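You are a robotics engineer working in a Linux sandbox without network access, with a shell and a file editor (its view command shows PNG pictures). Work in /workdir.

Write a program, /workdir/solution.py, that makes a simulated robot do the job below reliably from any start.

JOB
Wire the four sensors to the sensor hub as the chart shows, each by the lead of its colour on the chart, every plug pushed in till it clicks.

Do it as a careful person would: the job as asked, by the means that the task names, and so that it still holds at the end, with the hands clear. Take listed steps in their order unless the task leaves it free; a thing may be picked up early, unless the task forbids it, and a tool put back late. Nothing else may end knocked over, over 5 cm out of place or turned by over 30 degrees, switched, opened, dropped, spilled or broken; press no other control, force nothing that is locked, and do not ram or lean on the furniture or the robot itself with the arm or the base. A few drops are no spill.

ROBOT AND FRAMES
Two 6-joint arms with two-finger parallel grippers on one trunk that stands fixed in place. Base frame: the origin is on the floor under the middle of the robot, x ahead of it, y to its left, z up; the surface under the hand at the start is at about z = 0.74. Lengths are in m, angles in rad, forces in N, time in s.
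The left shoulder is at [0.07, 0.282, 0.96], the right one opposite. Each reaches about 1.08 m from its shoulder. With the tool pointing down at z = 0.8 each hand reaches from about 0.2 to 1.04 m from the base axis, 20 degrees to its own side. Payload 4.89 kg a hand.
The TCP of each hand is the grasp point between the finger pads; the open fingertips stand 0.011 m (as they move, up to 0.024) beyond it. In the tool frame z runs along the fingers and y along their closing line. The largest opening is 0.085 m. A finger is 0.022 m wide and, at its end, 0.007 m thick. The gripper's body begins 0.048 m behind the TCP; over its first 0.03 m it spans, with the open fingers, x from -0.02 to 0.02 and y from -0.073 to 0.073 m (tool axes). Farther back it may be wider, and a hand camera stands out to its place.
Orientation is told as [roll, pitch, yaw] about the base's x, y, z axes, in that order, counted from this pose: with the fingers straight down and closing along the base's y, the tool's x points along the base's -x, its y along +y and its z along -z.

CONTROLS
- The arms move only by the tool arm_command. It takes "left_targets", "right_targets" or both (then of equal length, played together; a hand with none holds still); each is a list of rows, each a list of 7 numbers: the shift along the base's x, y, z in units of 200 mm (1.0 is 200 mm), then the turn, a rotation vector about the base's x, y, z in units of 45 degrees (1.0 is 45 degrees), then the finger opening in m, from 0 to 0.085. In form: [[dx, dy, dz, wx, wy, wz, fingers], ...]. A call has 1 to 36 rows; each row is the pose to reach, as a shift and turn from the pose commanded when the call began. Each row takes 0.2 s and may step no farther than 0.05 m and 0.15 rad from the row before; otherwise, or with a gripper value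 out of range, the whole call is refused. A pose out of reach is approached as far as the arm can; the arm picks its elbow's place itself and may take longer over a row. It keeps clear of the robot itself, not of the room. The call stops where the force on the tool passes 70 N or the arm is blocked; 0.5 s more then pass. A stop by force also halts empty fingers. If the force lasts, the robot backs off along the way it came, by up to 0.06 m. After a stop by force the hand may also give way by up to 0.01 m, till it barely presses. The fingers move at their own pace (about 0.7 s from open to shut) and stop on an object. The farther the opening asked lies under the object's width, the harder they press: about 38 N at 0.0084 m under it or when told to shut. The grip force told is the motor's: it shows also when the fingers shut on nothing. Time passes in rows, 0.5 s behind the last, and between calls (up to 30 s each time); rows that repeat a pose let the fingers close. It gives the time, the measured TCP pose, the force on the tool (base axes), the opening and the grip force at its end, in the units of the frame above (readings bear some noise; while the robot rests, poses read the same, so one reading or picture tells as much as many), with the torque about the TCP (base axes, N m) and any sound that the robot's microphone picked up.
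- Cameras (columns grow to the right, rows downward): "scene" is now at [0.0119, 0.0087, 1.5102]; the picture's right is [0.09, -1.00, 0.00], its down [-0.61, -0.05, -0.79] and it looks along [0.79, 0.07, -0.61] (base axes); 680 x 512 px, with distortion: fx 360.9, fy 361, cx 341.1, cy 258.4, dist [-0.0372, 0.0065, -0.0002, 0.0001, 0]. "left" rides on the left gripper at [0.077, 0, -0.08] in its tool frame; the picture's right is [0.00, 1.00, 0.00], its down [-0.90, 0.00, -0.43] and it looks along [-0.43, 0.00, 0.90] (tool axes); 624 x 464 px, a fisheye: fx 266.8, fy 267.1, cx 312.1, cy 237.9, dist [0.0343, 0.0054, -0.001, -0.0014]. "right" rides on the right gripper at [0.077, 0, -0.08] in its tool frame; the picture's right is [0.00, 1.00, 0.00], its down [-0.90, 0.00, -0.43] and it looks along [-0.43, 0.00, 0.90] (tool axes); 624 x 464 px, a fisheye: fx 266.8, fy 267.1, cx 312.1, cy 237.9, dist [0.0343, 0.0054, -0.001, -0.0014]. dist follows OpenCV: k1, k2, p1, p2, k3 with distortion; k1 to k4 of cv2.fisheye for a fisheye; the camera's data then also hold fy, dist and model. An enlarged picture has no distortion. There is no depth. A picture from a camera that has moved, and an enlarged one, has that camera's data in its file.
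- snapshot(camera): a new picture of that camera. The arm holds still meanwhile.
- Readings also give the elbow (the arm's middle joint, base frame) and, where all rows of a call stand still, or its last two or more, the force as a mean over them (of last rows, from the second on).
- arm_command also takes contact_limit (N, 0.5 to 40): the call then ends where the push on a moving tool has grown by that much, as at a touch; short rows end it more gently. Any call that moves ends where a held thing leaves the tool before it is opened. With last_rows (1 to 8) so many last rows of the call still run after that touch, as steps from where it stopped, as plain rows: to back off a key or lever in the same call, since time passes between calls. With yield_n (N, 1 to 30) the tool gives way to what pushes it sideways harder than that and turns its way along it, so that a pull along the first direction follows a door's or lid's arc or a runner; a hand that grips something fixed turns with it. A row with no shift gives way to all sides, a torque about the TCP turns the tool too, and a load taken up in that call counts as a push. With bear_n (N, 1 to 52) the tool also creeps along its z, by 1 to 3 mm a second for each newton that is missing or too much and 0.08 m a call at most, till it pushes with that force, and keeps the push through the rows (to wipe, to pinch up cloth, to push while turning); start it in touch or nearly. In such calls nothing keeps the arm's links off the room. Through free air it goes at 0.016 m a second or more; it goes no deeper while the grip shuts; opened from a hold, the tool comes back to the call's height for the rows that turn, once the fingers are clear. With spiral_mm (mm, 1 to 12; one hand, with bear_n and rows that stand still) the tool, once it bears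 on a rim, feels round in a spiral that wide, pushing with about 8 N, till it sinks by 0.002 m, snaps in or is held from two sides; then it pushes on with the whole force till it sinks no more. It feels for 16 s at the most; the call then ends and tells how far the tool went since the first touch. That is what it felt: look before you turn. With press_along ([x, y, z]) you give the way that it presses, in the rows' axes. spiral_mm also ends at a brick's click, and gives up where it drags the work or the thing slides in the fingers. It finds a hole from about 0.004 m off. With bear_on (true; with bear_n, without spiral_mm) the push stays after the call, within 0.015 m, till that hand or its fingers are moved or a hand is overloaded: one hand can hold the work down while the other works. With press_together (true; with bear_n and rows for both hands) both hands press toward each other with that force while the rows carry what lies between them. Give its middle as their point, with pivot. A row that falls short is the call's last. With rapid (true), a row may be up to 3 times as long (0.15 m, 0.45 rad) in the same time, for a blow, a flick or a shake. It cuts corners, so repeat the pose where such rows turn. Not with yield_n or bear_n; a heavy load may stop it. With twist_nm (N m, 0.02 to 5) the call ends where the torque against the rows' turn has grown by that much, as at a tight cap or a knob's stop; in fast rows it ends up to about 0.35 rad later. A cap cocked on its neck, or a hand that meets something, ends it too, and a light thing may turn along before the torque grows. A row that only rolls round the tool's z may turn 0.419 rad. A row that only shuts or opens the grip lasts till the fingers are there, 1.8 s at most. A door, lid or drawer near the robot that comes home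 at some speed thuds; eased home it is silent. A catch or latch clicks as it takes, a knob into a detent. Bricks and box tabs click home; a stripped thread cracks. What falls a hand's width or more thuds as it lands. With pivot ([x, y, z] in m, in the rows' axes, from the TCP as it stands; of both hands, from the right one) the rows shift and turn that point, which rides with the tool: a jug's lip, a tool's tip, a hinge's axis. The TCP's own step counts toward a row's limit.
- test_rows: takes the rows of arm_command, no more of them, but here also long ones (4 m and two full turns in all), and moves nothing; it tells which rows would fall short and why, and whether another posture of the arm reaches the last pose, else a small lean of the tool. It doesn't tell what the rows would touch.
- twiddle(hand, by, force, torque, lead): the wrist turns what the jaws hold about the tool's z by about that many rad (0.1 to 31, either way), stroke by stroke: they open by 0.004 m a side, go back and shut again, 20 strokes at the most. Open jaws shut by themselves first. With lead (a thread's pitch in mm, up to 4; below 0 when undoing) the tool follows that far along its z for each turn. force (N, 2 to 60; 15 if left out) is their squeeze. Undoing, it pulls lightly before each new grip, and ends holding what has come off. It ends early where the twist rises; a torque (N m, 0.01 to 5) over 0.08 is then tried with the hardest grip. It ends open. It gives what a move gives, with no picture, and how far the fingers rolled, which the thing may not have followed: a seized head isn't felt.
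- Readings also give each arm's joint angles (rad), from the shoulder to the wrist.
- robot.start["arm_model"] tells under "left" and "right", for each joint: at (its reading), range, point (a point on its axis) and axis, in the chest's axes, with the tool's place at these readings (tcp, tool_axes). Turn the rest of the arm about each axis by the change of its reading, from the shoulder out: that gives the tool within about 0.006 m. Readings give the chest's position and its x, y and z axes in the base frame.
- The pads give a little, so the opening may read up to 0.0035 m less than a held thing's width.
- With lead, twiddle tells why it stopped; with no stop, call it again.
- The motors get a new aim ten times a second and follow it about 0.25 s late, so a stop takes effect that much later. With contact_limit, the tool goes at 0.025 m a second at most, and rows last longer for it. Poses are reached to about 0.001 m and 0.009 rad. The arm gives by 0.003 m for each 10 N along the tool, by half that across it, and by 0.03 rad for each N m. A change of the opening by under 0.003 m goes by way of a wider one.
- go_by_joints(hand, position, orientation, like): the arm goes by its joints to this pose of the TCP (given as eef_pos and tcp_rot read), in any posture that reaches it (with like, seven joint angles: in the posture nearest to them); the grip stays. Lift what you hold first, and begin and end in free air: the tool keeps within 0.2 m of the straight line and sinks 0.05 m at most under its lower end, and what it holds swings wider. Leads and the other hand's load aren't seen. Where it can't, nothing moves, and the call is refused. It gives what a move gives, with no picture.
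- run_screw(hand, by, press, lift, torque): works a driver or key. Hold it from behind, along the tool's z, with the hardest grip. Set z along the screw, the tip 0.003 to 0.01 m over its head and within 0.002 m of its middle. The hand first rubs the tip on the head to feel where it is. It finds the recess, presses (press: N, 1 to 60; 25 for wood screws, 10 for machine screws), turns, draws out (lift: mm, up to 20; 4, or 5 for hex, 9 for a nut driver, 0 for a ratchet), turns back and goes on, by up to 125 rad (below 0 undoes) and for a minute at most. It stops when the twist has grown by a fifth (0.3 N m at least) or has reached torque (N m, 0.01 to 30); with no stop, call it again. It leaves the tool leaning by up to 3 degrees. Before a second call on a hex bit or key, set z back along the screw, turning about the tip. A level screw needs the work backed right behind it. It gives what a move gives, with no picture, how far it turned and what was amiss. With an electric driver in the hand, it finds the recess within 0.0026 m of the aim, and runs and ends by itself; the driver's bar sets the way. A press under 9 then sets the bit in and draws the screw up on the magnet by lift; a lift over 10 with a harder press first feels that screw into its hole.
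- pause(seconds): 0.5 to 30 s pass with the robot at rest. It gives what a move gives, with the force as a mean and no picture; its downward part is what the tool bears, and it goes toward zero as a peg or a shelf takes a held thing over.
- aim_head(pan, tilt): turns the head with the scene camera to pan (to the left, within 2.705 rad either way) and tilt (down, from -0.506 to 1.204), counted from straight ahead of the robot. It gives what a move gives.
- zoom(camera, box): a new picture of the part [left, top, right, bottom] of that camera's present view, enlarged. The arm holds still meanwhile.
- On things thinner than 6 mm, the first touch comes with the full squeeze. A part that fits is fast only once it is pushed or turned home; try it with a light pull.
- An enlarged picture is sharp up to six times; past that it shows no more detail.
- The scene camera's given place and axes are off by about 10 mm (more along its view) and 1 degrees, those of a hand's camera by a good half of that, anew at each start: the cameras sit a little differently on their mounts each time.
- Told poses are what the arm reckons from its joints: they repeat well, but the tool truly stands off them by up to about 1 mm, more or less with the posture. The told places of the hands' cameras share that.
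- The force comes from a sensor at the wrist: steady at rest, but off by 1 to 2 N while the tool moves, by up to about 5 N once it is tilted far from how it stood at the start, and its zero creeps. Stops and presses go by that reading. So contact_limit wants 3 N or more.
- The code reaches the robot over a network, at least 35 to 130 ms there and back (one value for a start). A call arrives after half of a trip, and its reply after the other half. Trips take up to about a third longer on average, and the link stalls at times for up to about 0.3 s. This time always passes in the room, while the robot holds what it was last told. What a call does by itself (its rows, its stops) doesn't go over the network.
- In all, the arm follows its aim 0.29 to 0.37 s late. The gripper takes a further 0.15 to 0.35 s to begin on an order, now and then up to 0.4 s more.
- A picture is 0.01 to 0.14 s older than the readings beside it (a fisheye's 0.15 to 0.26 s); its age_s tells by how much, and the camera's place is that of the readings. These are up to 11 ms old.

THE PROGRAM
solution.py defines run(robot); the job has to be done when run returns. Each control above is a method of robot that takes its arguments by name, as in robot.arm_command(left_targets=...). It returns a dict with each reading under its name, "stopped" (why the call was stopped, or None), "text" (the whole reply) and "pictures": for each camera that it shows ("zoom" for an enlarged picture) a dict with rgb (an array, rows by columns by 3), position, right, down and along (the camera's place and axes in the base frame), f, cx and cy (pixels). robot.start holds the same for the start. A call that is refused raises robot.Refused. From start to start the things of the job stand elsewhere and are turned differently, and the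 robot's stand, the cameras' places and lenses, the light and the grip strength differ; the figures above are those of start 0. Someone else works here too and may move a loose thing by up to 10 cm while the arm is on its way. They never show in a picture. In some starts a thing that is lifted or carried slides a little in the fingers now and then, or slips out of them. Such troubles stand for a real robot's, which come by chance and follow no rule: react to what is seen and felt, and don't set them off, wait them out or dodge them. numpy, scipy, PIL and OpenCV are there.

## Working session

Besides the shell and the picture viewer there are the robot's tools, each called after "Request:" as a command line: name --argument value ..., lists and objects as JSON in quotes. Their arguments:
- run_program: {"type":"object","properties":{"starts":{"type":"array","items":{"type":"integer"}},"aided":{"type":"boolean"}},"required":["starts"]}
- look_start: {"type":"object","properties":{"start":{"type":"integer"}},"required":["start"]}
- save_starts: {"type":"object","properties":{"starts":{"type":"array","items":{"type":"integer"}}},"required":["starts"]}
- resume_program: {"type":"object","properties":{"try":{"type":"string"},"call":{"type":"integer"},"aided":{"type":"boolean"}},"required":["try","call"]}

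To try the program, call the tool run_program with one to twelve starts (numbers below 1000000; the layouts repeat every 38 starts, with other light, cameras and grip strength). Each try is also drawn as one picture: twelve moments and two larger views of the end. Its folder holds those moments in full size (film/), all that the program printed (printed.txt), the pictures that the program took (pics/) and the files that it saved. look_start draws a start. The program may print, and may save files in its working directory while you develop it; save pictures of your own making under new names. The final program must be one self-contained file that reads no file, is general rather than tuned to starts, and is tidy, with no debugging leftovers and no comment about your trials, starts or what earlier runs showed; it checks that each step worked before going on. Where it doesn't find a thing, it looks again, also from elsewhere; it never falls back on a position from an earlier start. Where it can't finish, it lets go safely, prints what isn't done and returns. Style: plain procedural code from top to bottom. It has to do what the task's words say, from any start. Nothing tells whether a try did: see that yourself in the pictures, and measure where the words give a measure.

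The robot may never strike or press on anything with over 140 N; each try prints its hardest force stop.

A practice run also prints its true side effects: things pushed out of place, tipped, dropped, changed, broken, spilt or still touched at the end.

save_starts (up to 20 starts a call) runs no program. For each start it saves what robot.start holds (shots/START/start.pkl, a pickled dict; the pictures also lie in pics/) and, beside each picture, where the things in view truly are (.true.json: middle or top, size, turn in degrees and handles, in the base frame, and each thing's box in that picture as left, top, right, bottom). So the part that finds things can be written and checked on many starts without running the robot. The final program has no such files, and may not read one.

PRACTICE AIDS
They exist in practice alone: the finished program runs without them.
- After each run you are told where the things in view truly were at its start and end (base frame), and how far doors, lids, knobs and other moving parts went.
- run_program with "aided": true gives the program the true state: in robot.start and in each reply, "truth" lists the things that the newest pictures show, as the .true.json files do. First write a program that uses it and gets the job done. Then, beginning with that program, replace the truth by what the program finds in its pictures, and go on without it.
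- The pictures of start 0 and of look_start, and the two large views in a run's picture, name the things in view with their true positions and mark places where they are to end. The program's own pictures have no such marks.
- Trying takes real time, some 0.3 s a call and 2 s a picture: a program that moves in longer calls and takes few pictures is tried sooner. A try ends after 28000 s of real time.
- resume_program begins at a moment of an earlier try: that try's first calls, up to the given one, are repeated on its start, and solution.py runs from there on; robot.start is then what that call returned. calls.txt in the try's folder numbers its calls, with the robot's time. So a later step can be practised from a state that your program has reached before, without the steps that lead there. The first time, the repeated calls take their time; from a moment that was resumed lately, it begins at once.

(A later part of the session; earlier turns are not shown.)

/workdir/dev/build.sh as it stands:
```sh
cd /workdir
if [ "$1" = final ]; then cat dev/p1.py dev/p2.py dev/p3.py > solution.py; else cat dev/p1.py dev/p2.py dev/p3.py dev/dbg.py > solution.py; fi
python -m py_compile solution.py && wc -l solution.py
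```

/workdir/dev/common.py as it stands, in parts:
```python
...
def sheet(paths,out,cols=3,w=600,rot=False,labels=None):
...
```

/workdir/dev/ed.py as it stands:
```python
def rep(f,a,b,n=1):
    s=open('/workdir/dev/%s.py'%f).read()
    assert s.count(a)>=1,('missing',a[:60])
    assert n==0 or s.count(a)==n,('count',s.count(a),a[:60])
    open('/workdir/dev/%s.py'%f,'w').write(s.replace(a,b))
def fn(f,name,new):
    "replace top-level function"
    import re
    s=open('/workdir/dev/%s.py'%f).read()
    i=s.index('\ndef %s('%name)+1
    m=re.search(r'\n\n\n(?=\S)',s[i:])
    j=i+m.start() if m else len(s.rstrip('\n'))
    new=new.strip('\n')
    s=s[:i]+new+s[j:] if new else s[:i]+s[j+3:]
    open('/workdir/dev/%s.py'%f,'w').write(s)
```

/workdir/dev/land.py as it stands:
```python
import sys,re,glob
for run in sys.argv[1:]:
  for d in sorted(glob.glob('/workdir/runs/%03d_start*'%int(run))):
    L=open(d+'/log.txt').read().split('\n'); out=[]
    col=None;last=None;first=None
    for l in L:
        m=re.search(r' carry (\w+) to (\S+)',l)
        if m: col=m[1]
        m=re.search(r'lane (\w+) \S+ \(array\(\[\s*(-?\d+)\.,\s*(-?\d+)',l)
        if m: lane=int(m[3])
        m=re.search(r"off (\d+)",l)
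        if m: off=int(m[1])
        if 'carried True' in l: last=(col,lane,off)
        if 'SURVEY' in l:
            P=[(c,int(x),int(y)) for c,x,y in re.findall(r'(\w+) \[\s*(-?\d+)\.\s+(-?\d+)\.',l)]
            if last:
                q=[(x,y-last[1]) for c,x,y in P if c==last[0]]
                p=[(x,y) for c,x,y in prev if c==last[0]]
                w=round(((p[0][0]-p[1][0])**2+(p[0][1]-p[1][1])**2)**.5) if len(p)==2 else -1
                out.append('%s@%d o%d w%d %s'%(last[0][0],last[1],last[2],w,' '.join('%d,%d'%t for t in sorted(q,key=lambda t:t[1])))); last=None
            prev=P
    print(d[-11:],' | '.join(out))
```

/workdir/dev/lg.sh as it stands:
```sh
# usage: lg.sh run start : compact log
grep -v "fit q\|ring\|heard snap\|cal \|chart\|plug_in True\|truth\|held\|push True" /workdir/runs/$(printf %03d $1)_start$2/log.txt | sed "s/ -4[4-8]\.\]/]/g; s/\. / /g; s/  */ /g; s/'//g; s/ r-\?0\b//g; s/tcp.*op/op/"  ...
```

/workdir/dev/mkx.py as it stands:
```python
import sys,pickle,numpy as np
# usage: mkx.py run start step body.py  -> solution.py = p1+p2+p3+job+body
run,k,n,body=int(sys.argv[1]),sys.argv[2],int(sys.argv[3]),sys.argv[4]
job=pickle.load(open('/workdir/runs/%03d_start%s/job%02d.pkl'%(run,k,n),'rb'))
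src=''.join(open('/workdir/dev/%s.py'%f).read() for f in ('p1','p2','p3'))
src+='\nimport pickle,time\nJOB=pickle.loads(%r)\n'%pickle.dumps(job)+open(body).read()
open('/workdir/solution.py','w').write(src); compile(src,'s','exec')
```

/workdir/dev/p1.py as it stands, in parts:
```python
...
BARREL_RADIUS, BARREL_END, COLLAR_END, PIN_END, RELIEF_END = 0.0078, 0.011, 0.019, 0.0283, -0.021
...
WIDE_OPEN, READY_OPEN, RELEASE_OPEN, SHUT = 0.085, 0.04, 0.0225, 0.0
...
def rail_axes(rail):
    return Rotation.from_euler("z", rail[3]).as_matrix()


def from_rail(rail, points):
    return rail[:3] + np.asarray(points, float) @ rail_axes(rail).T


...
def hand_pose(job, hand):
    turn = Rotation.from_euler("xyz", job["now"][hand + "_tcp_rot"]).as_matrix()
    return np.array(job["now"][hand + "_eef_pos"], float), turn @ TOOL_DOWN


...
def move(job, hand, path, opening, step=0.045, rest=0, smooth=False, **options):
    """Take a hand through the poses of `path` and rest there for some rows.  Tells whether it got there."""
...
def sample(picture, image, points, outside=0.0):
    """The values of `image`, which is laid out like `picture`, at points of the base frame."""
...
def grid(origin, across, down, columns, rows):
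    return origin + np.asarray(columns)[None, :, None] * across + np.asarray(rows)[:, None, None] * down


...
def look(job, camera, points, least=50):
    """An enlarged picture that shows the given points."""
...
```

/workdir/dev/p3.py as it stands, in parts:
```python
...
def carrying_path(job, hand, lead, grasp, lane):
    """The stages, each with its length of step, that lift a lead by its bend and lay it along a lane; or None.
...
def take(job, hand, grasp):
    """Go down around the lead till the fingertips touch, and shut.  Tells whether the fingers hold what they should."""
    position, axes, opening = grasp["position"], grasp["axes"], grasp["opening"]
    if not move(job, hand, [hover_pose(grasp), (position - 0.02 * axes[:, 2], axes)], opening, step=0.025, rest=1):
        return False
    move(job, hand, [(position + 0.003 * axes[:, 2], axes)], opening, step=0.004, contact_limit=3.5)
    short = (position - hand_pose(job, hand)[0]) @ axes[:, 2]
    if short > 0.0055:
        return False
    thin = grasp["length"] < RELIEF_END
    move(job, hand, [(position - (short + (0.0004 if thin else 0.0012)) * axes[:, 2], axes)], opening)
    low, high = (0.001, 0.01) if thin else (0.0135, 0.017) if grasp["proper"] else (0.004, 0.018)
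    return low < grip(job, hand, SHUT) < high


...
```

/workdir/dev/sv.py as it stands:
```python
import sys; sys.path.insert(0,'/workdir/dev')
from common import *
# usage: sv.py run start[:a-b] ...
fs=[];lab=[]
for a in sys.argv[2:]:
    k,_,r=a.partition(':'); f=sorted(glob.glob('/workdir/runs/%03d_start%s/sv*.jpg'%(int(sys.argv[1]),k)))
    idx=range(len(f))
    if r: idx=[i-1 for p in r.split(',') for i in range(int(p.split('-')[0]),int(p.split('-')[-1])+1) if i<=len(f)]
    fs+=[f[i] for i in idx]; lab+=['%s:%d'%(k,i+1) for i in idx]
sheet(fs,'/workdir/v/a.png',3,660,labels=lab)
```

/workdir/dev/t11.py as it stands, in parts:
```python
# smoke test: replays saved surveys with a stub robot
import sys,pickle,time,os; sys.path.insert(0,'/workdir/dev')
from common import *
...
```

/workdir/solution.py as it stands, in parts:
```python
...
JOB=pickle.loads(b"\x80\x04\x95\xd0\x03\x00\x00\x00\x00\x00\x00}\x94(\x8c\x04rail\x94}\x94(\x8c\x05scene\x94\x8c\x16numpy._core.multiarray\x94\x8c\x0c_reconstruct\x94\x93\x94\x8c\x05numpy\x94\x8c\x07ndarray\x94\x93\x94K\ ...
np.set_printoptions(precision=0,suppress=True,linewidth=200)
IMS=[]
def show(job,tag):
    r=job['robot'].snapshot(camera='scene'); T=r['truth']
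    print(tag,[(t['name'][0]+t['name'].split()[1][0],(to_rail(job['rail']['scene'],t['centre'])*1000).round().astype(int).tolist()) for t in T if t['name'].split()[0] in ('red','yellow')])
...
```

View /workdir/v/a.png

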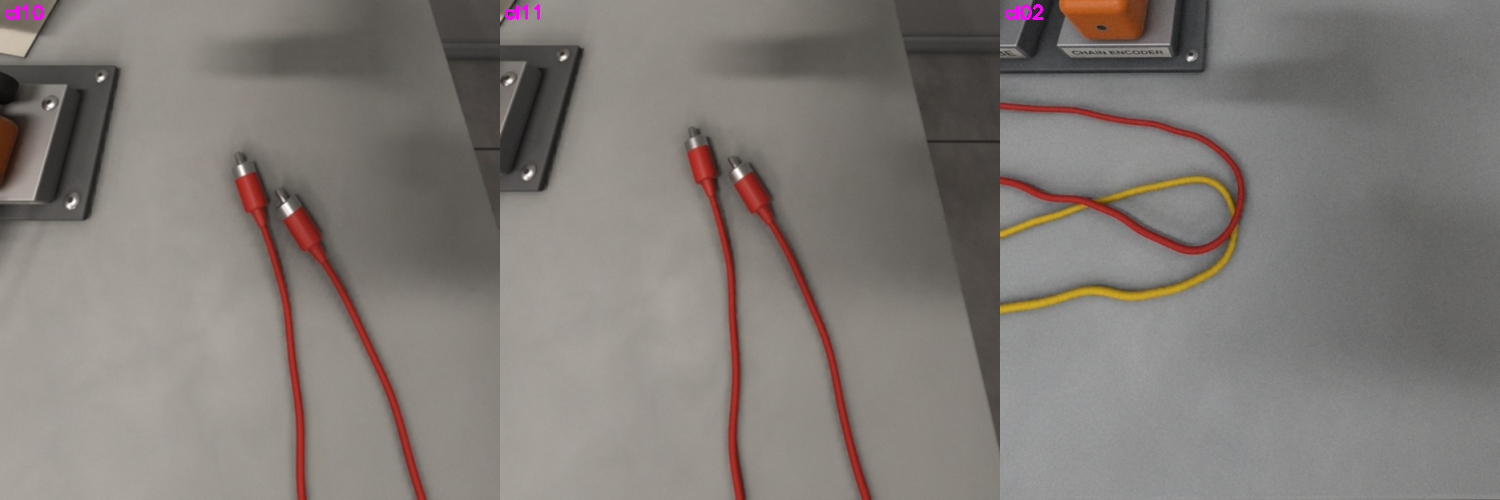

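```bash
cd /workdir && cat > /tmp/e.py <<'E'
import sys; sys.path.insert(0,'/workdir/dev')
from ed import *
rep('p3','''    if short > 0.0055:
        return False
    thin = grasp["length"] < RELIEF_END
''','''    thin = grasp["length"] < RELIEF_END
    if short > (0.007 if thin else 0.0055):
        return False
''')
E
python /tmp/e.py; sh dev/build.sh; python dev/t11.py 15 54:1,6 | tail -3
```

```text
1417 solution.py
   8.3  close ('blue [ -67. -238.  -46.] h4 r-2', 'PROPER c0.00 t0 w28 lean9 roll0 h4')
  13.7  take False short -1.8 tcp [ -69.6 -238.5  -30.2] F [0. 0. 0.] op 4.0
{'pic': 0, 'steps': 2, 'moves': 0, 'carries': 1, 'pushes': 0, 'bad': ['take@14']}
```

Request:
run_program --starts '[46,47,49,51,57,60,62,66,69,72,74,92]'

```text
start 46: the program ran to its end; ended at 590 s after 260 calls; force stops 0; side effects: none; picture: runs/023_start46/film.png
truly, at the start (base frame, m): yellow lead middle [0.64, -0.332, 0.743]; yellow plug middle [0.627, -0.177, 0.748], turned 15.0 degrees; yellow plug middle [0.672, -0.196, 0.748], turned -3.0 degrees; green lead middle [0.651, 0.241, 0.743]; green plug middle [0.605, 0.088, 0.748], turned 172.0 degrees; green plug middle [0.674, 0.102, 0.748], turned -102.0 degrees; red lead middle [0.768, -0.289, 0.743]; red plug middle [0.717, -0.151, 0.748], turned -154.0 degrees; red plug middle [0.766, -0.145, 0.748], turned 26.0 degrees; blue lead middle [0.675, 0.077, 0.743]; blue plug middle [0.705, -0.075, 0.748], turned -162.0 degrees; blue plug middle [0.743, -0.046, 0.748], turned 18.0 degrees
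truly, at the end (base frame, m): yellow lead middle [0.676, 0.111, 0.764]; yellow plug middle [0.8, 0.26, 0.793], turned -102.0 degrees; yellow plug middle [0.8, -0.032, 0.793], turned 88.0 degrees; green lead middle [0.688, 0.016, 0.77]; green plug middle [0.8, 0.145, 0.793], turned -11.0 degrees; green plug middle [0.8, -0.104, 0.793], turned 60.0 degrees; red lead middle [0.69, -0.122, 0.771]; red plug middle [0.799, -0.245, 0.794], turned 146.0 degrees; red plug middle [0.8, 0.004, 0.794], turned 118.0 degrees; blue lead middle [0.665, -0.246, 0.764]; blue plug middle [0.799, -0.36, 0.793], turned 37.0 degrees; blue plug middle [0.8, -0.14, 0.793], turned 93.0 degrees
seated 8 steps 13 carries 5 moves 0 pushes 8 t 589

start 47: the program ran to its end; ended at 567 s after 260 calls; force stops 0; side effects: none; picture: runs/023_start47/film.png
truly, at the start (base frame, m): yellow lead middle [0.7, -0.193, 0.743]; yellow plug middle [0.628, -0.055, 0.748], turned 24.0 degrees; yellow plug middle [0.677, -0.056, 0.748], turned 17.0 degrees; green lead middle [0.721, 0.322, 0.743]; green plug middle [0.638, 0.19, 0.748], turned 156.0 degrees; green plug middle [0.687, 0.186, 0.748], turned 156.0 degrees; red lead middle [0.77, -0.302, 0.744]; red plug middle [0.767, -0.148, 0.748], turned 177.0 degrees; red plug middle [0.792, -0.165, 0.748], turned 178.0 degrees; blue lead middle [0.72, 0.212, 0.744]; blue plug middle [0.737, 0.055, 0.748], turned -147.0 degrees; blue plug middle [0.767, 0.094, 0.748], turned 34.0 degrees
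truly, at the end (base frame, m): yellow lead middle [0.676, 0.161, 0.764]; yellow plug middle [0.8, 0.31, 0.793], turned -110.0 degrees; yellow plug middle [0.8, 0.018, 0.793], turned 98.0 degrees; green lead middle [0.689, 0.066, 0.771]; green plug middle [0.8, 0.195, 0.794], turned -28.0 degrees; green plug middle [0.799, -0.054, 0.794], turned 25.0 degrees; red lead middle [0.69, -0.067, 0.77]; red plug middle [0.799, -0.195, 0.794], turned -101.0 degrees; red plug middle [0.8, 0.054, 0.793], turned 101.0 degrees; blue lead middle [0.669, -0.178, 0.765]; blue plug middle [0.799, -0.31, 0.794], turned -26.0 degrees; blue plug middle [0.799, -0.09, 0.794], turned -44.0 degrees
seated 8 steps 13 carries 5 moves 0 pushes 8 t 567

start 49: the program ran to its end; ended at 502 s after 229 calls; force stops 0; side effects: sl green a on the floor; sl green b on the floor; picture: runs/023_start49/film.png
truly, at the start (base frame, m): yellow lead middle [0.645, -0.133, 0.743]; yellow plug middle [0.611, 0.019, 0.748], turned 19.0 degrees; yellow plug middle [0.658, 0.007, 0.748], turned 5.0 degrees; green lead middle [0.694, 0.349, 0.743]; green plug middle [0.631, 0.207, 0.748], turned 164.0 degrees; green plug middle [0.68, 0.209, 0.748], turned -171.0 degrees; red lead middle [0.728, -0.135, 0.743]; red plug middle [0.708, 0.02, 0.748], turned 0.0 degrees; red plug middle [0.754, 0.003, 0.748], turned 0.0 degrees; blue lead middle [0.719, 0.247, 0.744]; blue plug middle [0.693, 0.094, 0.748], turned 178.0 degrees; blue plug middle [0.74, 0.109, 0.748], turned -1.0 degrees
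truly, at the end (base frame, m): yellow lead middle [0.676, 0.212, 0.766]; yellow plug middle [0.8, 0.36, 0.793], turned -121.0 degrees; yellow plug middle [0.8, 0.068, 0.794], turned 98.0 degrees; green lead middle [0.486, 0.294, 0.005]; green plug middle [0.578, 0.107, 0.008], turned 22.0 degrees; green plug middle [0.299, 0.268, 0.008], turned -67.0 degrees; red lead middle [0.691, -0.016, 0.771]; red plug middle [0.799, -0.145, 0.794], turned 146.0 degrees; red plug middle [0.799, 0.104, 0.794], turned 122.0 degrees; blue lead middle [0.685, -0.151, 0.767]; blue plug middle [0.8, -0.04, 0.793], turned -141.0 degrees; blue plug middle [0.8, -0.26, 0.793], turned -90.0 degrees
seated 6 steps 11 carries 4 moves 0 pushes 6 t 502 thud@191 search0

start 51: the program ran to its end; ended at 582 s after 260 calls; force stops 0; side effects: none; picture: runs/023_start51/film.png
truly, at the start (base frame, m): yellow lead middle [0.679, -0.295, 0.743]; yellow plug middle [0.625, -0.149, 0.748], turned 13.0 degrees; yellow plug middle [0.673, -0.155, 0.748], turned 12.0 degrees; green lead middle [0.626, 0.23, 0.743]; green plug middle [0.613, 0.075, 0.748], turned -177.0 degrees; green plug middle [0.658, 0.094, 0.748], turned -178.0 degrees; red lead middle [0.688, -0.175, 0.746]; red plug middle [0.737, -0.031, 0.748], turned -25.0 degrees; red plug middle [0.773, -0.065, 0.748], turned 154.0 degrees; blue lead middle [0.74, 0.277, 0.743]; blue plug middle [0.734, 0.121, 0.748], turned -174.0 degrees; blue plug middle [0.778, 0.142, 0.748], turned 6.0 degrees
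truly, at the end (base frame, m): yellow lead middle [0.676, 0.161, 0.765]; yellow plug middle [0.8, 0.31, 0.794], turned -104.0 degrees; yellow plug middle [0.8, 0.018, 0.793], turned 98.0 degrees; green lead middle [0.689, 0.066, 0.771]; green plug middle [0.799, 0.195, 0.794], turned -51.0 degrees; green plug middle [0.8, -0.054, 0.794], turned 74.0 degrees; red lead middle [0.696, -0.069, 0.772]; red plug middle [0.799, -0.195, 0.794], turned -116.0 degrees; red plug middle [0.8, 0.054, 0.794], turned 105.0 degrees; blue lead middle [0.665, -0.196, 0.765]; blue plug middle [0.799, -0.31, 0.794], turned 22.0 degrees; blue plug middle [0.799, -0.09, 0.794], turned 82.0 degrees
seated 8 steps 13 carries 5 moves 0 pushes 8 t 582

start 57: the program ran to its end; ended at 587 s after 260 calls; force stops 0; side effects: none; picture: runs/023_start57/film.png
truly, at the start (base frame, m): yellow lead middle [0.641, -0.153, 0.741]; yellow plug middle [0.67, 0.0, 0.748], turned -20.0 degrees; yellow plug middle [0.708, -0.031, 0.748], turned -20.0 degrees; green lead middle [0.75, 0.202, 0.743]; green plug middle [0.671, 0.067, 0.748], turned 157.0 degrees; green plug middle [0.72, 0.065, 0.748], turned 157.0 degrees; red lead middle [0.818, -0.096, 0.743]; red plug middle [0.77, 0.045, 0.748], turned -157.0 degrees; red plug middle [0.819, 0.048, 0.748], turned 24.0 degrees; blue lead middle [0.812, 0.318, 0.744]; blue plug middle [0.747, 0.187, 0.748], turned 147.0 degrees; blue plug middle [0.795, 0.175, 0.748], turned -33.0 degrees
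truly, at the end (base frame, m): yellow lead middle [0.757, 0.214, 0.769]; yellow plug middle [0.849, 0.068, 0.794], turned 134.0 degrees; yellow plug middle [0.85, 0.36, 0.793], turned -90.0 degrees; green lead middle [0.739, 0.117, 0.771]; green plug middle [0.85, 0.245, 0.794], turned -63.0 degrees; green plug middle [0.849, -0.004, 0.794], turned 62.0 degrees; red lead middle [0.741, -0.021, 0.771]; red plug middle [0.85, -0.145, 0.793], turned 96.0 degrees; red plug middle [0.849, 0.104, 0.794], turned 117.0 degrees; blue lead middle [0.716, -0.161, 0.766]; blue plug middle [0.849, -0.26, 0.793], turned -70.0 degrees; blue plug middle [0.849, -0.04, 0.794], turned 64.0 degrees
seated 8 steps 13 carries 5 moves 0 pushes 8 t 586

start 60: the program ran to its end; ended at 578 s after 261 calls; force stops 0; side effects: none; picture: runs/023_start60/film.png
truly, at the start (base frame, m): yellow lead middle [0.626, -0.221, 0.743]; yellow plug middle [0.601, -0.07, 0.748], turned -1.0 degrees; yellow plug middle [0.648, -0.08, 0.748], turned -1.0 degrees; green lead middle [0.607, 0.296, 0.743]; green plug middle [0.626, 0.141, 0.748], turned -165.0 degrees; green plug middle [0.666, 0.169, 0.748], turned -81.0 degrees; red lead middle [0.695, -0.261, 0.744]; red plug middle [0.728, -0.113, 0.748], turned 157.0 degrees; red plug middle [0.764, -0.135, 0.748], turned 155.0 degrees; blue lead middle [0.689, 0.129, 0.743]; blue plug middle [0.733, -0.02, 0.748], turned -156.0 degrees; blue plug middle [0.769, 0.013, 0.748], turned 25.0 degrees
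truly, at the end (base frame, m): yellow lead middle [0.676, 0.161, 0.765]; yellow plug middle [0.8, 0.31, 0.793], turned -95.0 degrees; yellow plug middle [0.8, 0.018, 0.793], turned 108.0 degrees; green lead middle [0.689, 0.068, 0.772]; green plug middle [0.8, 0.195, 0.793], turned -40.0 degrees; green plug middle [0.799, -0.054, 0.794], turned 58.0 degrees; red lead middle [0.69, -0.067, 0.771]; red plug middle [0.799, -0.195, 0.794], turned -179.0 degrees; red plug middle [0.8, 0.054, 0.794], turned 105.0 degrees; blue lead middle [0.665, -0.197, 0.765]; blue plug middle [0.799, -0.31, 0.794], turned -66.0 degrees; blue plug middle [0.8, -0.09, 0.793], turned 84.0 degrees
seated 8 steps 13 carries 5 moves 0 pushes 8 t 578

start 62: the program ran to its end; ended at 637 s after 275 calls; force stops 0; side effects: none; picture: runs/023_start62/film.png
truly, at the start (base frame, m): yellow lead middle [0.706, -0.425, 0.743]; yellow plug middle [0.66, -0.275, 0.748], turned 7.0 degrees; yellow plug middle [0.735, -0.283, 0.748], turned 178.0 degrees; green lead middle [0.628, -0.006, 0.733]; green plug middle [0.675, -0.154, 0.748], turned -151.0 degrees; green plug middle [0.708, -0.118, 0.748], turned -151.0 degrees; red lead middle [0.739, -0.312, 0.744]; red plug middle [0.766, -0.159, 0.748], turned -18.0 degrees; red plug middle [0.804, -0.188, 0.748], turned -17.0 degrees; blue lead middle [0.785, 0.148, 0.743]; blue plug middle [0.76, -0.006, 0.748], turned 178.0 degrees; blue plug middle [0.806, 0.009, 0.748], turned -1.0 degrees
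truly, at the end (base frame, m): yellow lead middle [0.726, 0.061, 0.765]; yellow plug middle [0.85, 0.21, 0.793], turned -100.0 degrees; yellow plug middle [0.85, -0.082, 0.793], turned 99.0 degrees; green lead middle [0.739, -0.034, 0.771]; green plug middle [0.849, 0.095, 0.794], turned -24.0 degrees; green plug middle [0.849, -0.154, 0.794], turned 60.0 degrees; red lead middle [0.74, -0.168, 0.77]; red plug middle [0.849, -0.295, 0.793], turned -165.0 degrees; red plug middle [0.85, -0.046, 0.793], turned 102.0 degrees; blue lead middle [0.715, -0.296, 0.765]; blue plug middle [0.849, -0.41, 0.793], turned -86.0 degrees; blue plug middle [0.849, -0.19, 0.793], turned 32.0 degrees
seated 8 steps 14 carries 6 moves 1 pushes 8 t 637 draw carry@74

start 66: the program ran to its end; ended at 589 s after 275 calls; force stops 0; side effects: none; picture: runs/023_start66/film.png
truly, at the start (base frame, m): yellow lead middle [0.596, -0.198, 0.742]; yellow plug middle [0.624, -0.045, 0.748], turned -20.0 degrees; yellow plug middle [0.662, -0.075, 0.748], turned -20.0 degrees; green lead middle [0.672, 0.228, 0.744]; green plug middle [0.626, 0.077, 0.748], turned -7.0 degrees; green plug middle [0.687, 0.089, 0.748], turned -9.0 degrees; red lead middle [0.68, -0.283, 0.743]; red plug middle [0.742, -0.141, 0.748], turned -31.0 degrees; red plug middle [0.773, -0.179, 0.748], turned -31.0 degrees; blue lead middle [0.656, 0.199, 0.744]; blue plug middle [0.746, 0.064, 0.748], turned -141.0 degrees; blue plug middle [0.767, 0.124, 0.748], turned 25.0 degrees
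truly, at the end (base frame, m): yellow lead middle [0.676, 0.161, 0.764]; yellow plug middle [0.8, 0.31, 0.793], turned -92.0 degrees; yellow plug middle [0.8, 0.018, 0.793], turned 87.0 degrees; green lead middle [0.689, 0.066, 0.771]; green plug middle [0.8, 0.195, 0.794], turned -42.0 degrees; green plug middle [0.8, -0.054, 0.793], turned 86.0 degrees; red lead middle [0.689, -0.068, 0.771]; red plug middle [0.799, -0.195, 0.794], turned -132.0 degrees; red plug middle [0.8, 0.054, 0.793], turned 90.0 degrees; blue lead middle [0.665, -0.204, 0.768]; blue plug middle [0.799, -0.09, 0.793], turned -116.0 degrees; blue plug middle [0.799, -0.31, 0.794], turned 98.0 degrees
seated 8 steps 14 carries 6 moves 1 pushes 8 t 589 draw carry@179

start 69: the program ran to its end; ended at 564 s after 260 calls; force stops 0; side effects: none; picture: runs/023_start69/film.png
truly, at the start (base frame, m): yellow lead middle [0.677, -0.183, 0.743]; yellow plug middle [0.617, -0.04, 0.748], turned 26.0 degrees; yellow plug middle [0.665, -0.044, 0.748], turned 15.0 degrees; green lead middle [0.645, 0.236, 0.743]; green plug middle [0.617, 0.082, 0.748], turned 177.0 degrees; green plug middle [0.663, 0.097, 0.748], turned -180.0 degrees; red lead middle [0.762, -0.182, 0.746]; red plug middle [0.714, -0.036, 0.748], turned 14.0 degrees; red plug middle [0.762, -0.041, 0.748], turned 14.0 degrees; blue lead middle [0.683, 0.312, 0.744]; blue plug middle [0.722, 0.164, 0.748], turned 18.0 degrees; blue plug middle [0.758, 0.192, 0.748], turned 23.0 degrees
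truly, at the end (base frame, m): yellow lead middle [0.676, 0.211, 0.765]; yellow plug middle [0.8, 0.359, 0.793], turned -100.0 degrees; yellow plug middle [0.8, 0.068, 0.793], turned 101.0 degrees; green lead middle [0.688, 0.116, 0.772]; green plug middle [0.8, 0.245, 0.794], turned -54.0 degrees; green plug middle [0.8, -0.004, 0.794], turned 9.0 degrees; red lead middle [0.694, -0.017, 0.772]; red plug middle [0.799, -0.145, 0.793], turned 94.0 degrees; red plug middle [0.8, 0.104, 0.794], turned 99.0 degrees; blue lead middle [0.665, -0.146, 0.765]; blue plug middle [0.799, -0.26, 0.794], turned 65.0 degrees; blue plug middle [0.8, -0.04, 0.793], turned 77.0 degrees
seated 8 steps 13 carries 5 moves 0 pushes 8 t 564

start 72: the program ran to its end; ended at 604 s after 275 calls; force stops 0; side effects: none; picture: runs/023_start72/film.png
truly, at the start (base frame, m): yellow lead middle [0.575, -0.341, 0.731]; yellow plug middle [0.623, -0.194, 0.748], turned -30.0 degrees; yellow plug middle [0.655, -0.23, 0.748], turned -29.0 degrees; green lead middle [0.703, 0.226, 0.743]; green plug middle [0.643, 0.082, 0.748], turned 165.0 degrees; green plug middle [0.691, 0.086, 0.748], turned 163.0 degrees; red lead middle [0.743, -0.36, 0.743]; red plug middle [0.734, -0.205, 0.748], turned -4.0 degrees; red plug middle [0.778, -0.225, 0.748], turned -4.0 degrees; blue lead middle [0.686, 0.13, 0.746]; blue plug middle [0.737, -0.016, 0.748], turned -152.0 degrees; blue plug middle [0.771, 0.02, 0.748], turned 28.0 degrees
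truly, at the end (base frame, m): yellow lead middle [0.676, 0.061, 0.765]; yellow plug middle [0.8, 0.21, 0.794], turned -103.0 degrees; yellow plug middle [0.799, -0.082, 0.794], turned 109.0 degrees; green lead middle [0.689, -0.033, 0.771]; green plug middle [0.798, 0.095, 0.794], turned -61.0 degrees; green plug middle [0.8, -0.154, 0.793], turned 82.0 degrees; red lead middle [0.691, -0.168, 0.771]; red plug middle [0.799, -0.295, 0.794], turned -112.0 degrees; red plug middle [0.799, -0.046, 0.794], turned 156.0 degrees; blue lead middle [0.664, -0.298, 0.767]; blue plug middle [0.799, -0.41, 0.794], turned -70.0 degrees; blue plug middle [0.799, -0.19, 0.794], turned 69.0 degrees
seated 8 steps 14 carries 6 moves 1 pushes 8 t 604 draw carry@128

start 74: the program ran to its end; ended at 588 s after 261 calls; force stops 0; side effects: none; picture: runs/023_start74/film.png
truly, at the start (base frame, m): yellow lead middle [0.63, -0.266, 0.743]; yellow plug middle [0.604, -0.112, 0.748], turned 20.0 degrees; yellow plug middle [0.651, -0.128, 0.748], turned 1.0 degrees; green lead middle [0.656, 0.125, 0.743]; green plug middle [0.614, -0.025, 0.748], turned 172.0 degrees; green plug middle [0.661, -0.015, 0.748], turned 172.0 degrees; red lead middle [0.77, -0.264, 0.743]; red plug middle [0.741, -0.127, 0.748], turned -156.0 degrees; red plug middle [0.766, -0.116, 0.748], turned 18.0 degrees; blue lead middle [0.763, 0.28, 0.743]; blue plug middle [0.742, 0.126, 0.748], turned -180.0 degrees; blue plug middle [0.788, 0.142, 0.748], turned 0.0 degrees
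truly, at the end (base frame, m): yellow lead middle [0.676, 0.161, 0.764]; yellow plug middle [0.8, 0.31, 0.793], turned -92.0 degrees; yellow plug middle [0.8, 0.018, 0.793], turned 90.0 degrees; green lead middle [0.689, 0.067, 0.771]; green plug middle [0.8, 0.195, 0.793], turned 81.0 degrees; green plug middle [0.799, -0.054, 0.794], turned 28.0 degrees; red lead middle [0.692, -0.068, 0.771]; red plug middle [0.799, -0.195, 0.793], turned 159.0 degrees; red plug middle [0.8, 0.054, 0.794], turned -138.0 degrees; blue lead middle [0.665, -0.196, 0.765]; blue plug middle [0.799, -0.31, 0.794], turned 5.0 degrees; blue plug middle [0.799, -0.09, 0.794], turned 81.0 degrees
seated 8 steps 13 carries 5 moves 0 pushes 8 t 588

start 92: the program ran to its end; ended at 614 s after 274 calls; force stops 0; side effects: none; picture: runs/023_start92/film.png
truly, at the start (base frame, m): yellow lead middle [0.73, -0.176, 0.744]; yellow plug middle [0.678, -0.029, 0.748], turned 11.0 degrees; yellow plug middle [0.726, -0.037, 0.748], turned 8.0 degrees; green lead middle [0.712, 0.284, 0.743]; green plug middle [0.671, 0.134, 0.748], turned 173.0 degrees; green plug middle [0.718, 0.144, 0.748], turned 172.0 degrees; red lead middle [0.751, -0.239, 0.746]; red plug middle [0.792, -0.094, 0.748], turned -29.0 degrees; red plug middle [0.822, -0.115, 0.748], turned -28.0 degrees; blue lead middle [0.79, 0.174, 0.743]; blue plug middle [0.707, 0.042, 0.748], turned 156.0 degrees; blue plug middle [0.755, 0.038, 0.748], turned -24.0 degrees
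truly, at the end (base frame, m): yellow lead middle [0.725, 0.212, 0.765]; yellow plug middle [0.849, 0.36, 0.794], turned -105.0 degrees; yellow plug middle [0.849, 0.068, 0.794], turned 102.0 degrees; green lead middle [0.739, 0.118, 0.772]; green plug middle [0.85, 0.245, 0.793], turned -75.0 degrees; green plug middle [0.849, -0.004, 0.794], turned 68.0 degrees; red lead middle [0.739, -0.017, 0.771]; red plug middle [0.85, -0.145, 0.794], turned -120.0 degrees; red plug middle [0.849, 0.104, 0.794], turned 136.0 degrees; blue lead middle [0.715, -0.145, 0.765]; blue plug middle [0.848, -0.26, 0.794], turned 58.0 degrees; blue plug middle [0.849, -0.04, 0.794], turned 63.0 degrees
seated 8 steps 14 carries 6 moves 1 pushes 8 t 614 draw carry@243
```

```bash
cd /workdir && python dev/sv.py 23 49:1-5 92:3-6 66:1-4 72:1-2 && sh dev/lg.sh 23 49 130 | grep -v SURVEY | head -22; python dev/land.py 23
```

```text
 47.8 under {green: [blue]}
 47.8 carry red to -0.52
 53.3 cable [ -93 -297 -52.] (array([-100., -295., -52.]), array([-103., -292., -52.]), move c0.20 t-277 w18 lean-0 roll0 h-25, of
 53.3 lane right 0.00 (array([-215., -520., -23.]), tilt 0.0)
 60.3 take True short 1.8 op 4.0
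 100.9 carried True right
 105.2 under {green: [blue]}
 105.2 carry yellow to -0.44
 110.4 cable [-160 -296 -52.] (array([-170., -294., -52.]), array([-170., -291., -52.]), move c0.16 t-277 w18 lean-0 roll0 h-15, o
 110.4 lane right 0.00 (array([-214., -440., -23.]), tilt 0.0)
 117.4 take True short 1.7 op 4.0
 157.8 carried True right
 162.1 under {green: [blue]}
 162.1 carry blue to -0.20
 167.1 cable [-95 314 -52.] (array([-102., 310., -52.]), array([-117., 295., -52.]), move c0.59 t-277 w18 lean-0 roll0 h-125, off 
 167.1 lane left 0.00 (array([-342., -200., -23.]), tilt 0.4)
 176.9 take True short 1.2 op 3.2
 190.7 heard thud, thud
 217.5 carried True left
 221.6 under {}
 221.6 carry yellow to 0.16
 225.7 cable [-221 -449 -52.] (array([-219., -441., -52.]), array([-216., -438., -52.]), move c0.12 t-277 w18 lean-0 roll0 h-110, 
023_start46 g@520 o4 w71 40,-40 22,20 | r@-520 o4 w48 24,-53 29,23 | b@440 o3 w49 44,-28 25,63 | y@164 o3 w48 -83,-19 -74,53 | b@-200 o4 w93 -79,-67 -93,23
023_start47 r@-520 o4 w31 21,-28 41,35 | y@-440 o4 w48 27,-29 43,24 | b@-200 o9 w49 -73,-40 -108,72 | g@490 o3 w92 38,-37 37,25 | y@164 o6 w55 -85,-38 -76,65
023_start49 r@-520 o4 w49 18,-31 33,46 | y@-440 o3 w48 20,-17 39,41 | b@-200 o21 w48 -101,-27 -115,-1 | y@164 o4 w61 -92,-25 -69,55
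023_start51 g@520 o3 w49 41,-43 29,22 | r@-520 o28 w50 -24,-16 -4,53 | b@440 o4 w48 39,-42 24,20 | y@164 o3 w49 -82,-31 -65,33 | b@-200 o4 w64 -67,-38 -97,33
023_start57 r@-520 o0 w47 33,-35 33,36 | y@-440 o27 w48 -5,-22 7,-4 | b@-200 o4 w49 -81,-41 -80,26 | g@490 o6 w47 41,-35 24,33 | y@164 o19 w22 -114,11 -101,38
023_start60 g@520 o21 w49 16,-12 4,52 | r@-520 o3 w42 26,-34 37,59 | b@440 o3 w50 40,-38 26,37 | y@165 o3 w48 -84,-26 -71,53 | b@-201 o3 w75 -80,-76 -98,20
023_start62 g@520 o3 w53 52,-33 23,27 | r@-520 o3 w47 25,-49 43,30 | b@440 o4 w48 40,-47 24,16 | y@164 o3 w73 -81,-28 -73,41 | b@-160 o4 w65 -73,-64 -91,-2
023_start66 g@519 o4 w62 38,-51 24,16 | r@-519 o3 w48 27,-38 44,37 | b@439 o4 w-1 28,-37 39,45 | y@165 o21 w49 -110,-60 -90,-3 | b@-201 o3 w83 -88,-34 -78,60
023_start69 r@-520 o6 w48 17,-51 31,36 | y@-440 o3 w48 26,-25 40,40 | b@-200 o3 w45 -68,-53 -82,20 | g@490 o4 w48 39,-52 25,24 | y@164 o4 w67 -92,-19 -75,59
023_start72 r@-520 o3 w51 28,-33 40,35 | y@-440 o3 w49 7,-31 49,15 | b@-200 o3 w49 -75,-48 -93,25 | g@490 o3 w49 45,-39 28,40 | y@164 o4 w62 -94,-50 -65,32
023_start74 g@521 o4 w49 36,-24 28,44 | r@-521 o3 w25 35,-48 29,23 | b@441 o3 w50 40,-31 28,41 | y@163 o4 w49 -87,-14 -75,57 | b@-199 o4 w73 -78,-66 -96,31
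023_start92 g@521 o4 w50 42,-23 27,40 | r@-521 o3 w36 33,-51 42,32 | b@441 o6 w49 40,-46 26,13 | y@163 o3 w35 -74,-18 -84,54 | b@-199 o4 w60 -73,-62 -88,15
```

View /workdir/v/a.png

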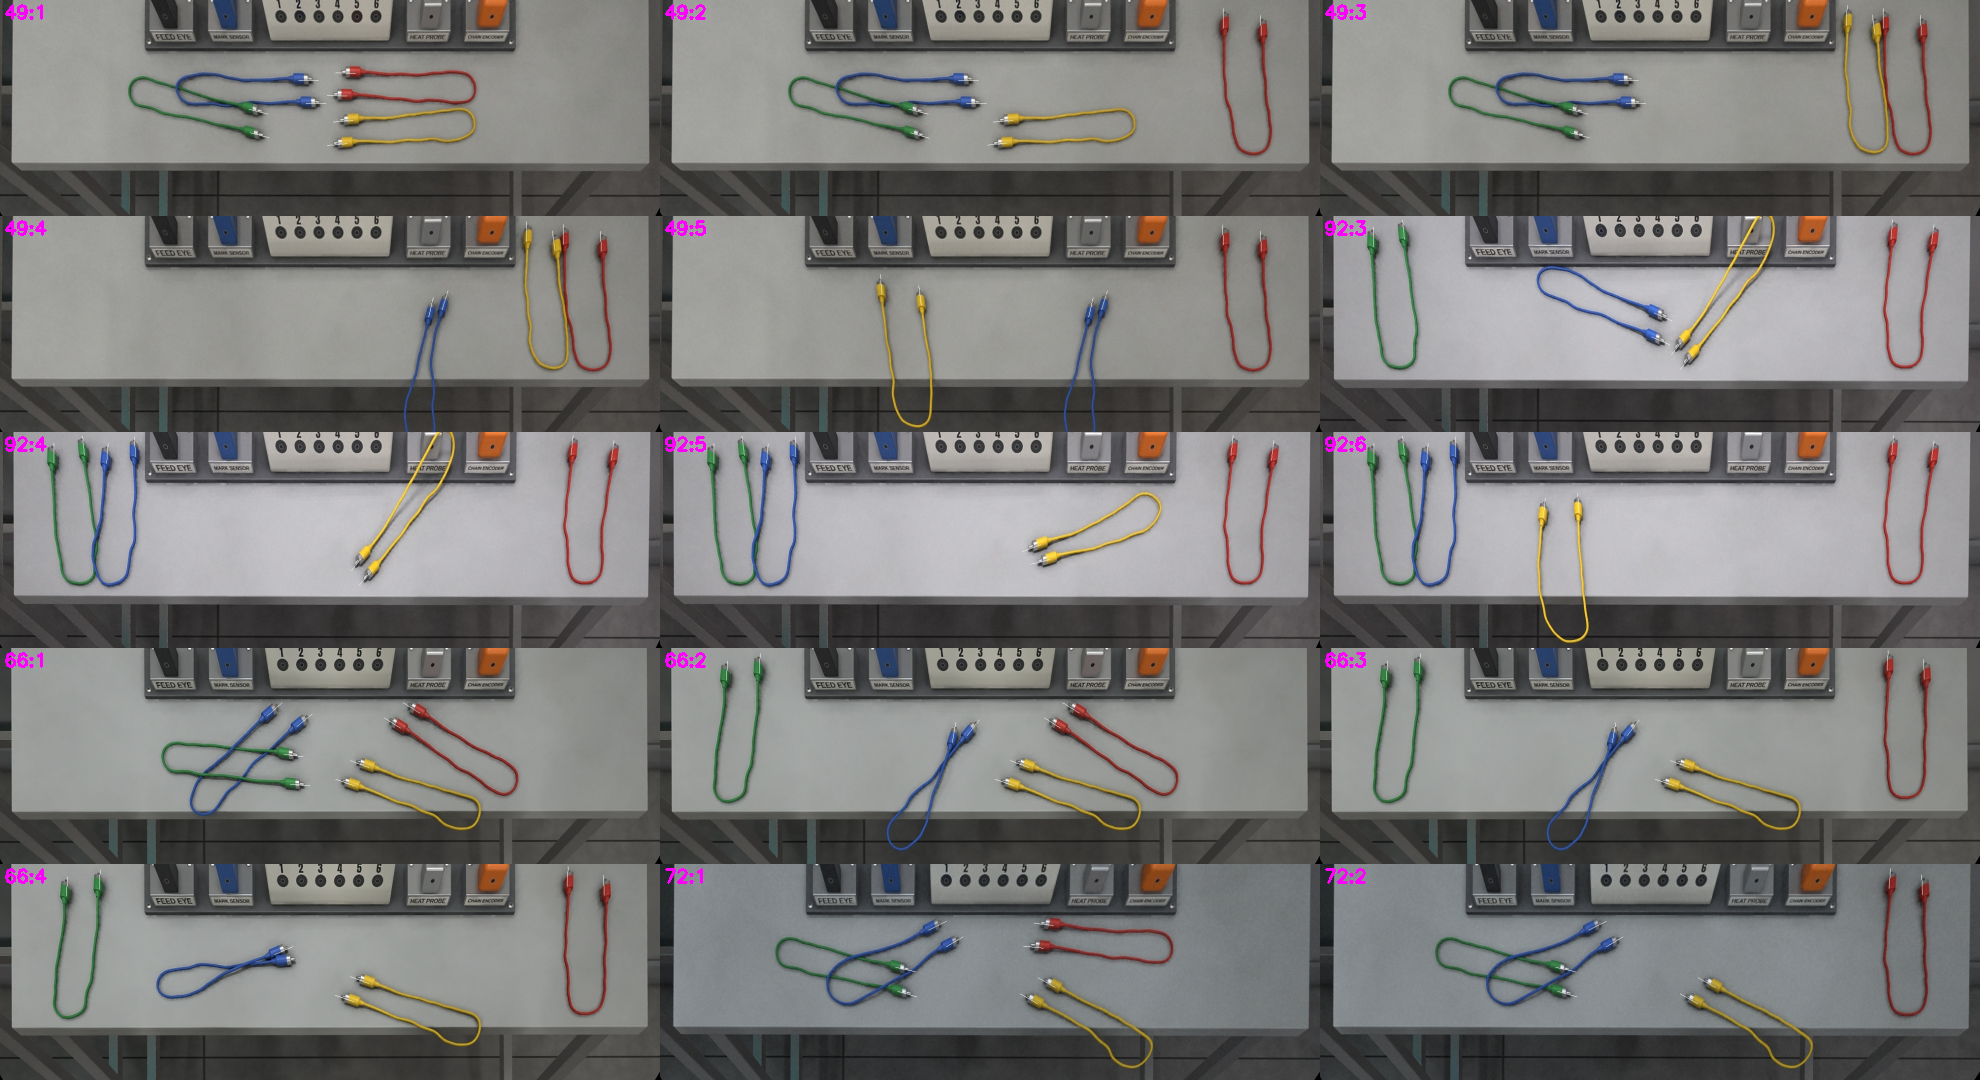

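```bash
cd /workdir && python -c "
import sys; sys.path.insert(0,'dev')
from common import *
sheet(['runs/023_start49/cl03.jpg','runs/023_start92/cl02.jpg','runs/023_start66/cl01.jpg','runs/023_start72/cl04.jpg','runs/023_start51/cl02.jpg','runs/023_start47/cl03.jpg'],'v/a.png',3,600,labels='49 92 66 72 51 47'.split())"; awk '$2>166 && $2<200' runs/023_start49/calls.txt
```

```text
69 167.1 s arm_command
70 167.2 s zoom
71 172.6 s arm_command
72 174.6 s arm_command
73 175.5 s arm_command
74 176.9 s arm_command
75 183.0 s arm_command
76 190.7 s arm_command
77 195.6 s arm_command
```

View /workdir/v/a.png

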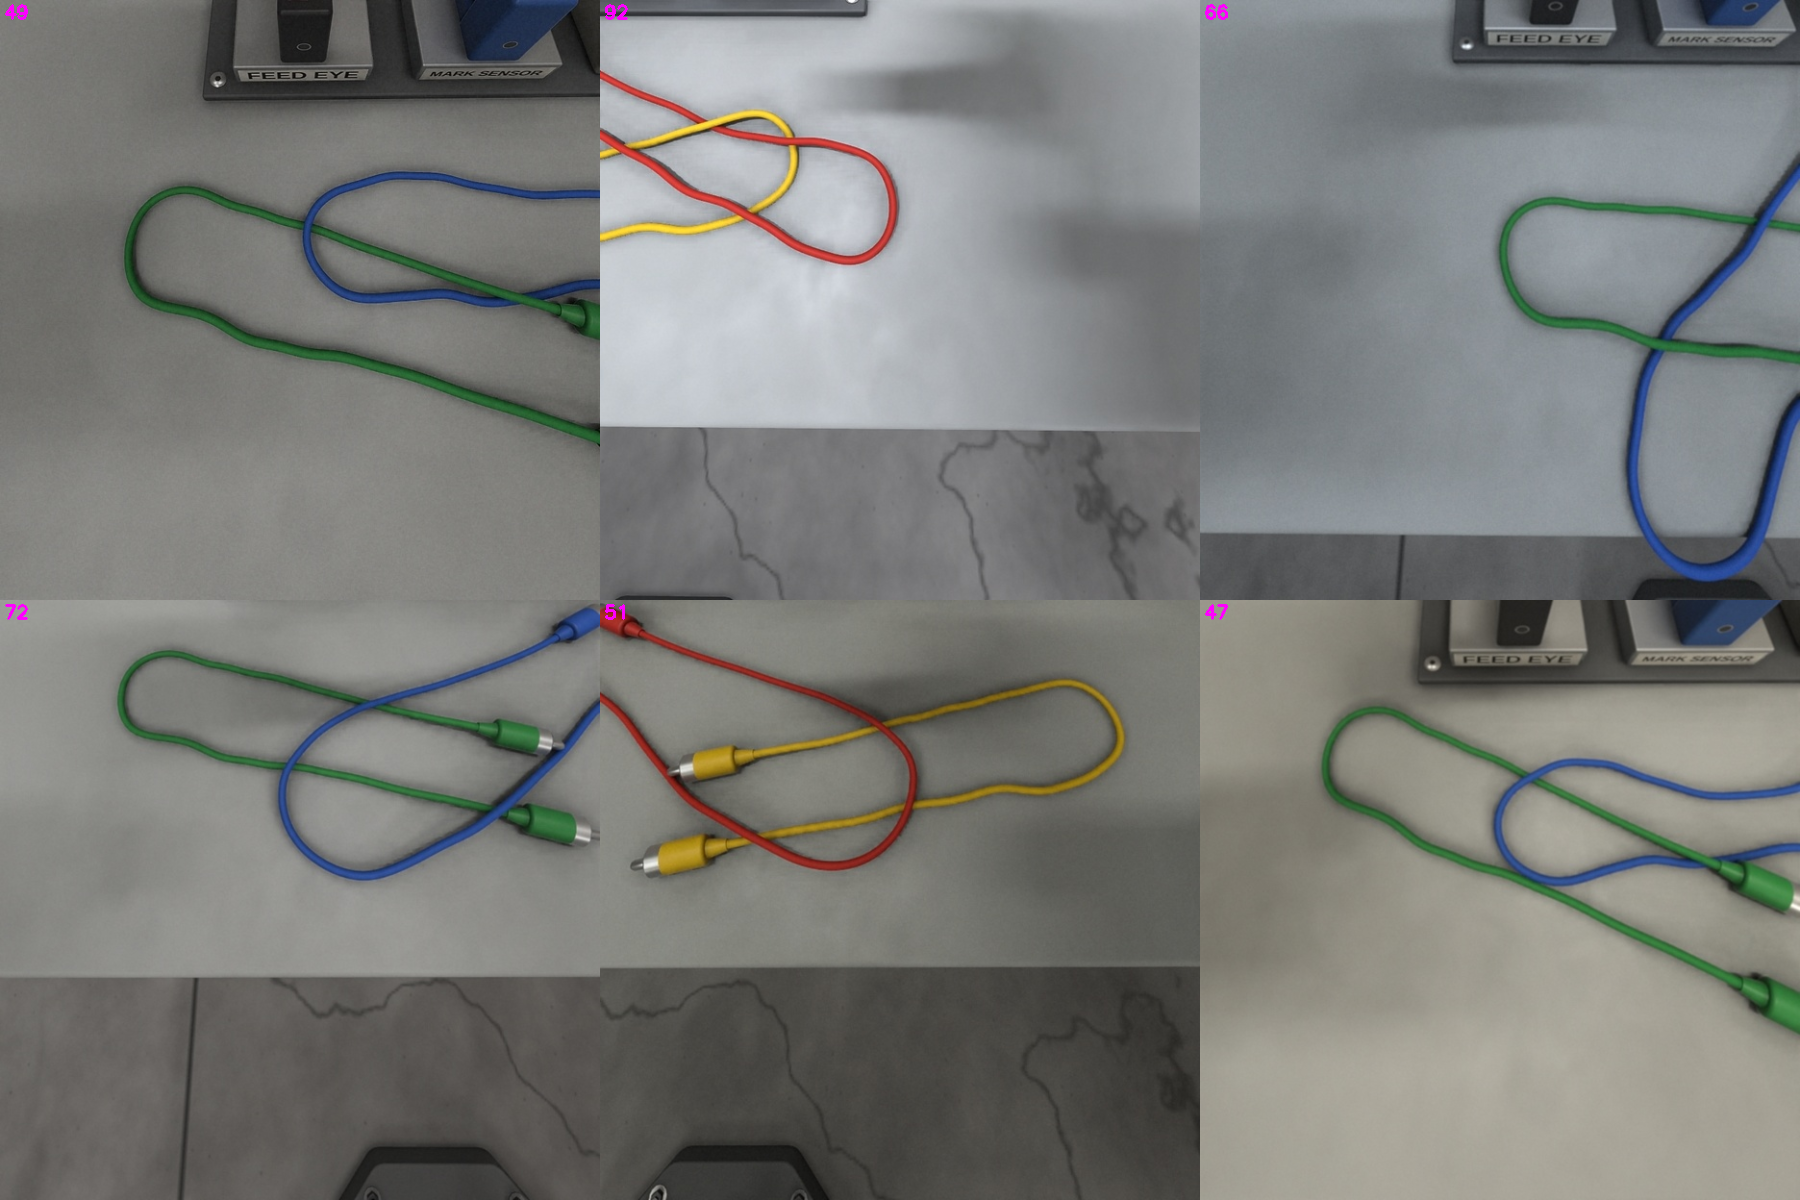

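```bash
cd /workdir && cat > dev/x4.py <<'E'
np.set_printoptions(precision=0,suppress=True,linewidth=200)
IMS=[]
def show(job):
    rail=job['rail']['scene']
    job['head']=job.get('head') or job['robot'].snapshot(camera='scene')['pictures']['scene']
    p=look(job,'scene',from_rail(rail,[[x,S*y,-0.054] for x in (0.08,-0.33) for y in (-0.05,0.66)]))
    G=grid(from_rail(rail,[0,0,-0.05]),-rail_axes(rail)[:,1],-rail_axes(rail)[:,0],np.arange(-0.66,0.05,0.0015) if S>0 else np.arange(-0.05,0.66,0.0015),np.arange(-0.08,0.33,0.0015))
    IMS.append(sample(p,p['rgb'],G)[...,::-1])
def save():
    while len(IMS)%4: IMS.append(IMS[0]*0)
    cv2.imwrite('seq.jpg',np.vstack([np.hstack(IMS[k:k+4]) for k in range(0,len(IMS),4)]))
S=1
def run(robot):
    job=dict(JOB,robot=robot,now=robot.start,sounds=[]); hand='left'; rail=job['rail'][hand]
    p,ax=hand_pose(job,hand); point=p+0.021*ax[:,2]
    ends=np.array([[0.693,0.094,0.748],[0.74,0.109,0.748]])
    grasp={'point':point,'bend':from_rail(rail,[-0.102,0.31,-0.052]),'offset':0.021,'axes':ax}; lead={'colour':'blue','plugs':[{'middle':e} for e in ends]}
    st=carrying_path(job,hand,lead,grasp,-0.2)
    show(job)
    for pose in st[0][0]:
        move(job,hand,[pose],SHUT,step=0.02,smooth=True); show(job)
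    p,ax=hand_pose(job,hand); q=st[1][0][0][0]
    for s in (0.33,0.66,1):
        move(job,hand,[(p+s*(q-p),ax)],SHUT,step=0.004); show(job)
    save()
E
python dev/mkx.py 23 49 3 dev/x4.py
```

```text
(no output)
```

Request:
resume_program --try "023_start49" --call 74

```text
start 49: the program ran to its end; ended at 201 s after 16 calls; force stops 0; side effects: sl green a on the floor; sl green b on the floor; sl blue lead is still touched; picture: runs/024_start49/film.png
truly, at the start (base frame, m): yellow lead middle [0.645, -0.133, 0.743]; yellow plug middle [0.611, 0.019, 0.748], turned 19.0 degrees; yellow plug middle [0.658, 0.007, 0.748], turned 5.0 degrees; green lead middle [0.694, 0.349, 0.743]; green plug middle [0.631, 0.207, 0.748], turned 164.0 degrees; green plug middle [0.68, 0.209, 0.748], turned -171.0 degrees; red lead middle [0.728, -0.135, 0.743]; red plug middle [0.708, 0.02, 0.748], turned 0.0 degrees; red plug middle [0.754, 0.003, 0.748], turned 0.0 degrees; blue lead middle [0.719, 0.247, 0.744]; blue plug middle [0.693, 0.094, 0.748], turned 178.0 degrees; blue plug middle [0.74, 0.109, 0.748], turned -1.0 degrees
truly, at the end (base frame, m): yellow lead middle [0.702, -0.388, 0.743]; yellow plug middle [0.856, -0.348, 0.748], turned -92.0 degrees; yellow plug middle [0.837, -0.406, 0.748], turned 97.0 degrees; green lead middle [0.466, 0.076, 0.003]; green plug middle [0.646, 0.116, 0.008], turned 106.0 degrees; green plug middle [0.521, 0.188, 0.008], turned -67.0 degrees; red lead middle [0.698, -0.472, 0.743]; red plug middle [0.85, -0.423, 0.748], turned -89.0 degrees; red plug middle [0.836, -0.499, 0.748], turned 93.0 degrees; blue lead middle [0.694, 0.089, 0.989]; blue plug middle [0.669, 0.056, 0.86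], turned -34.0 degrees; blue plug middle [0.698, 0.117, 0.828], turned -34.0 degrees
```

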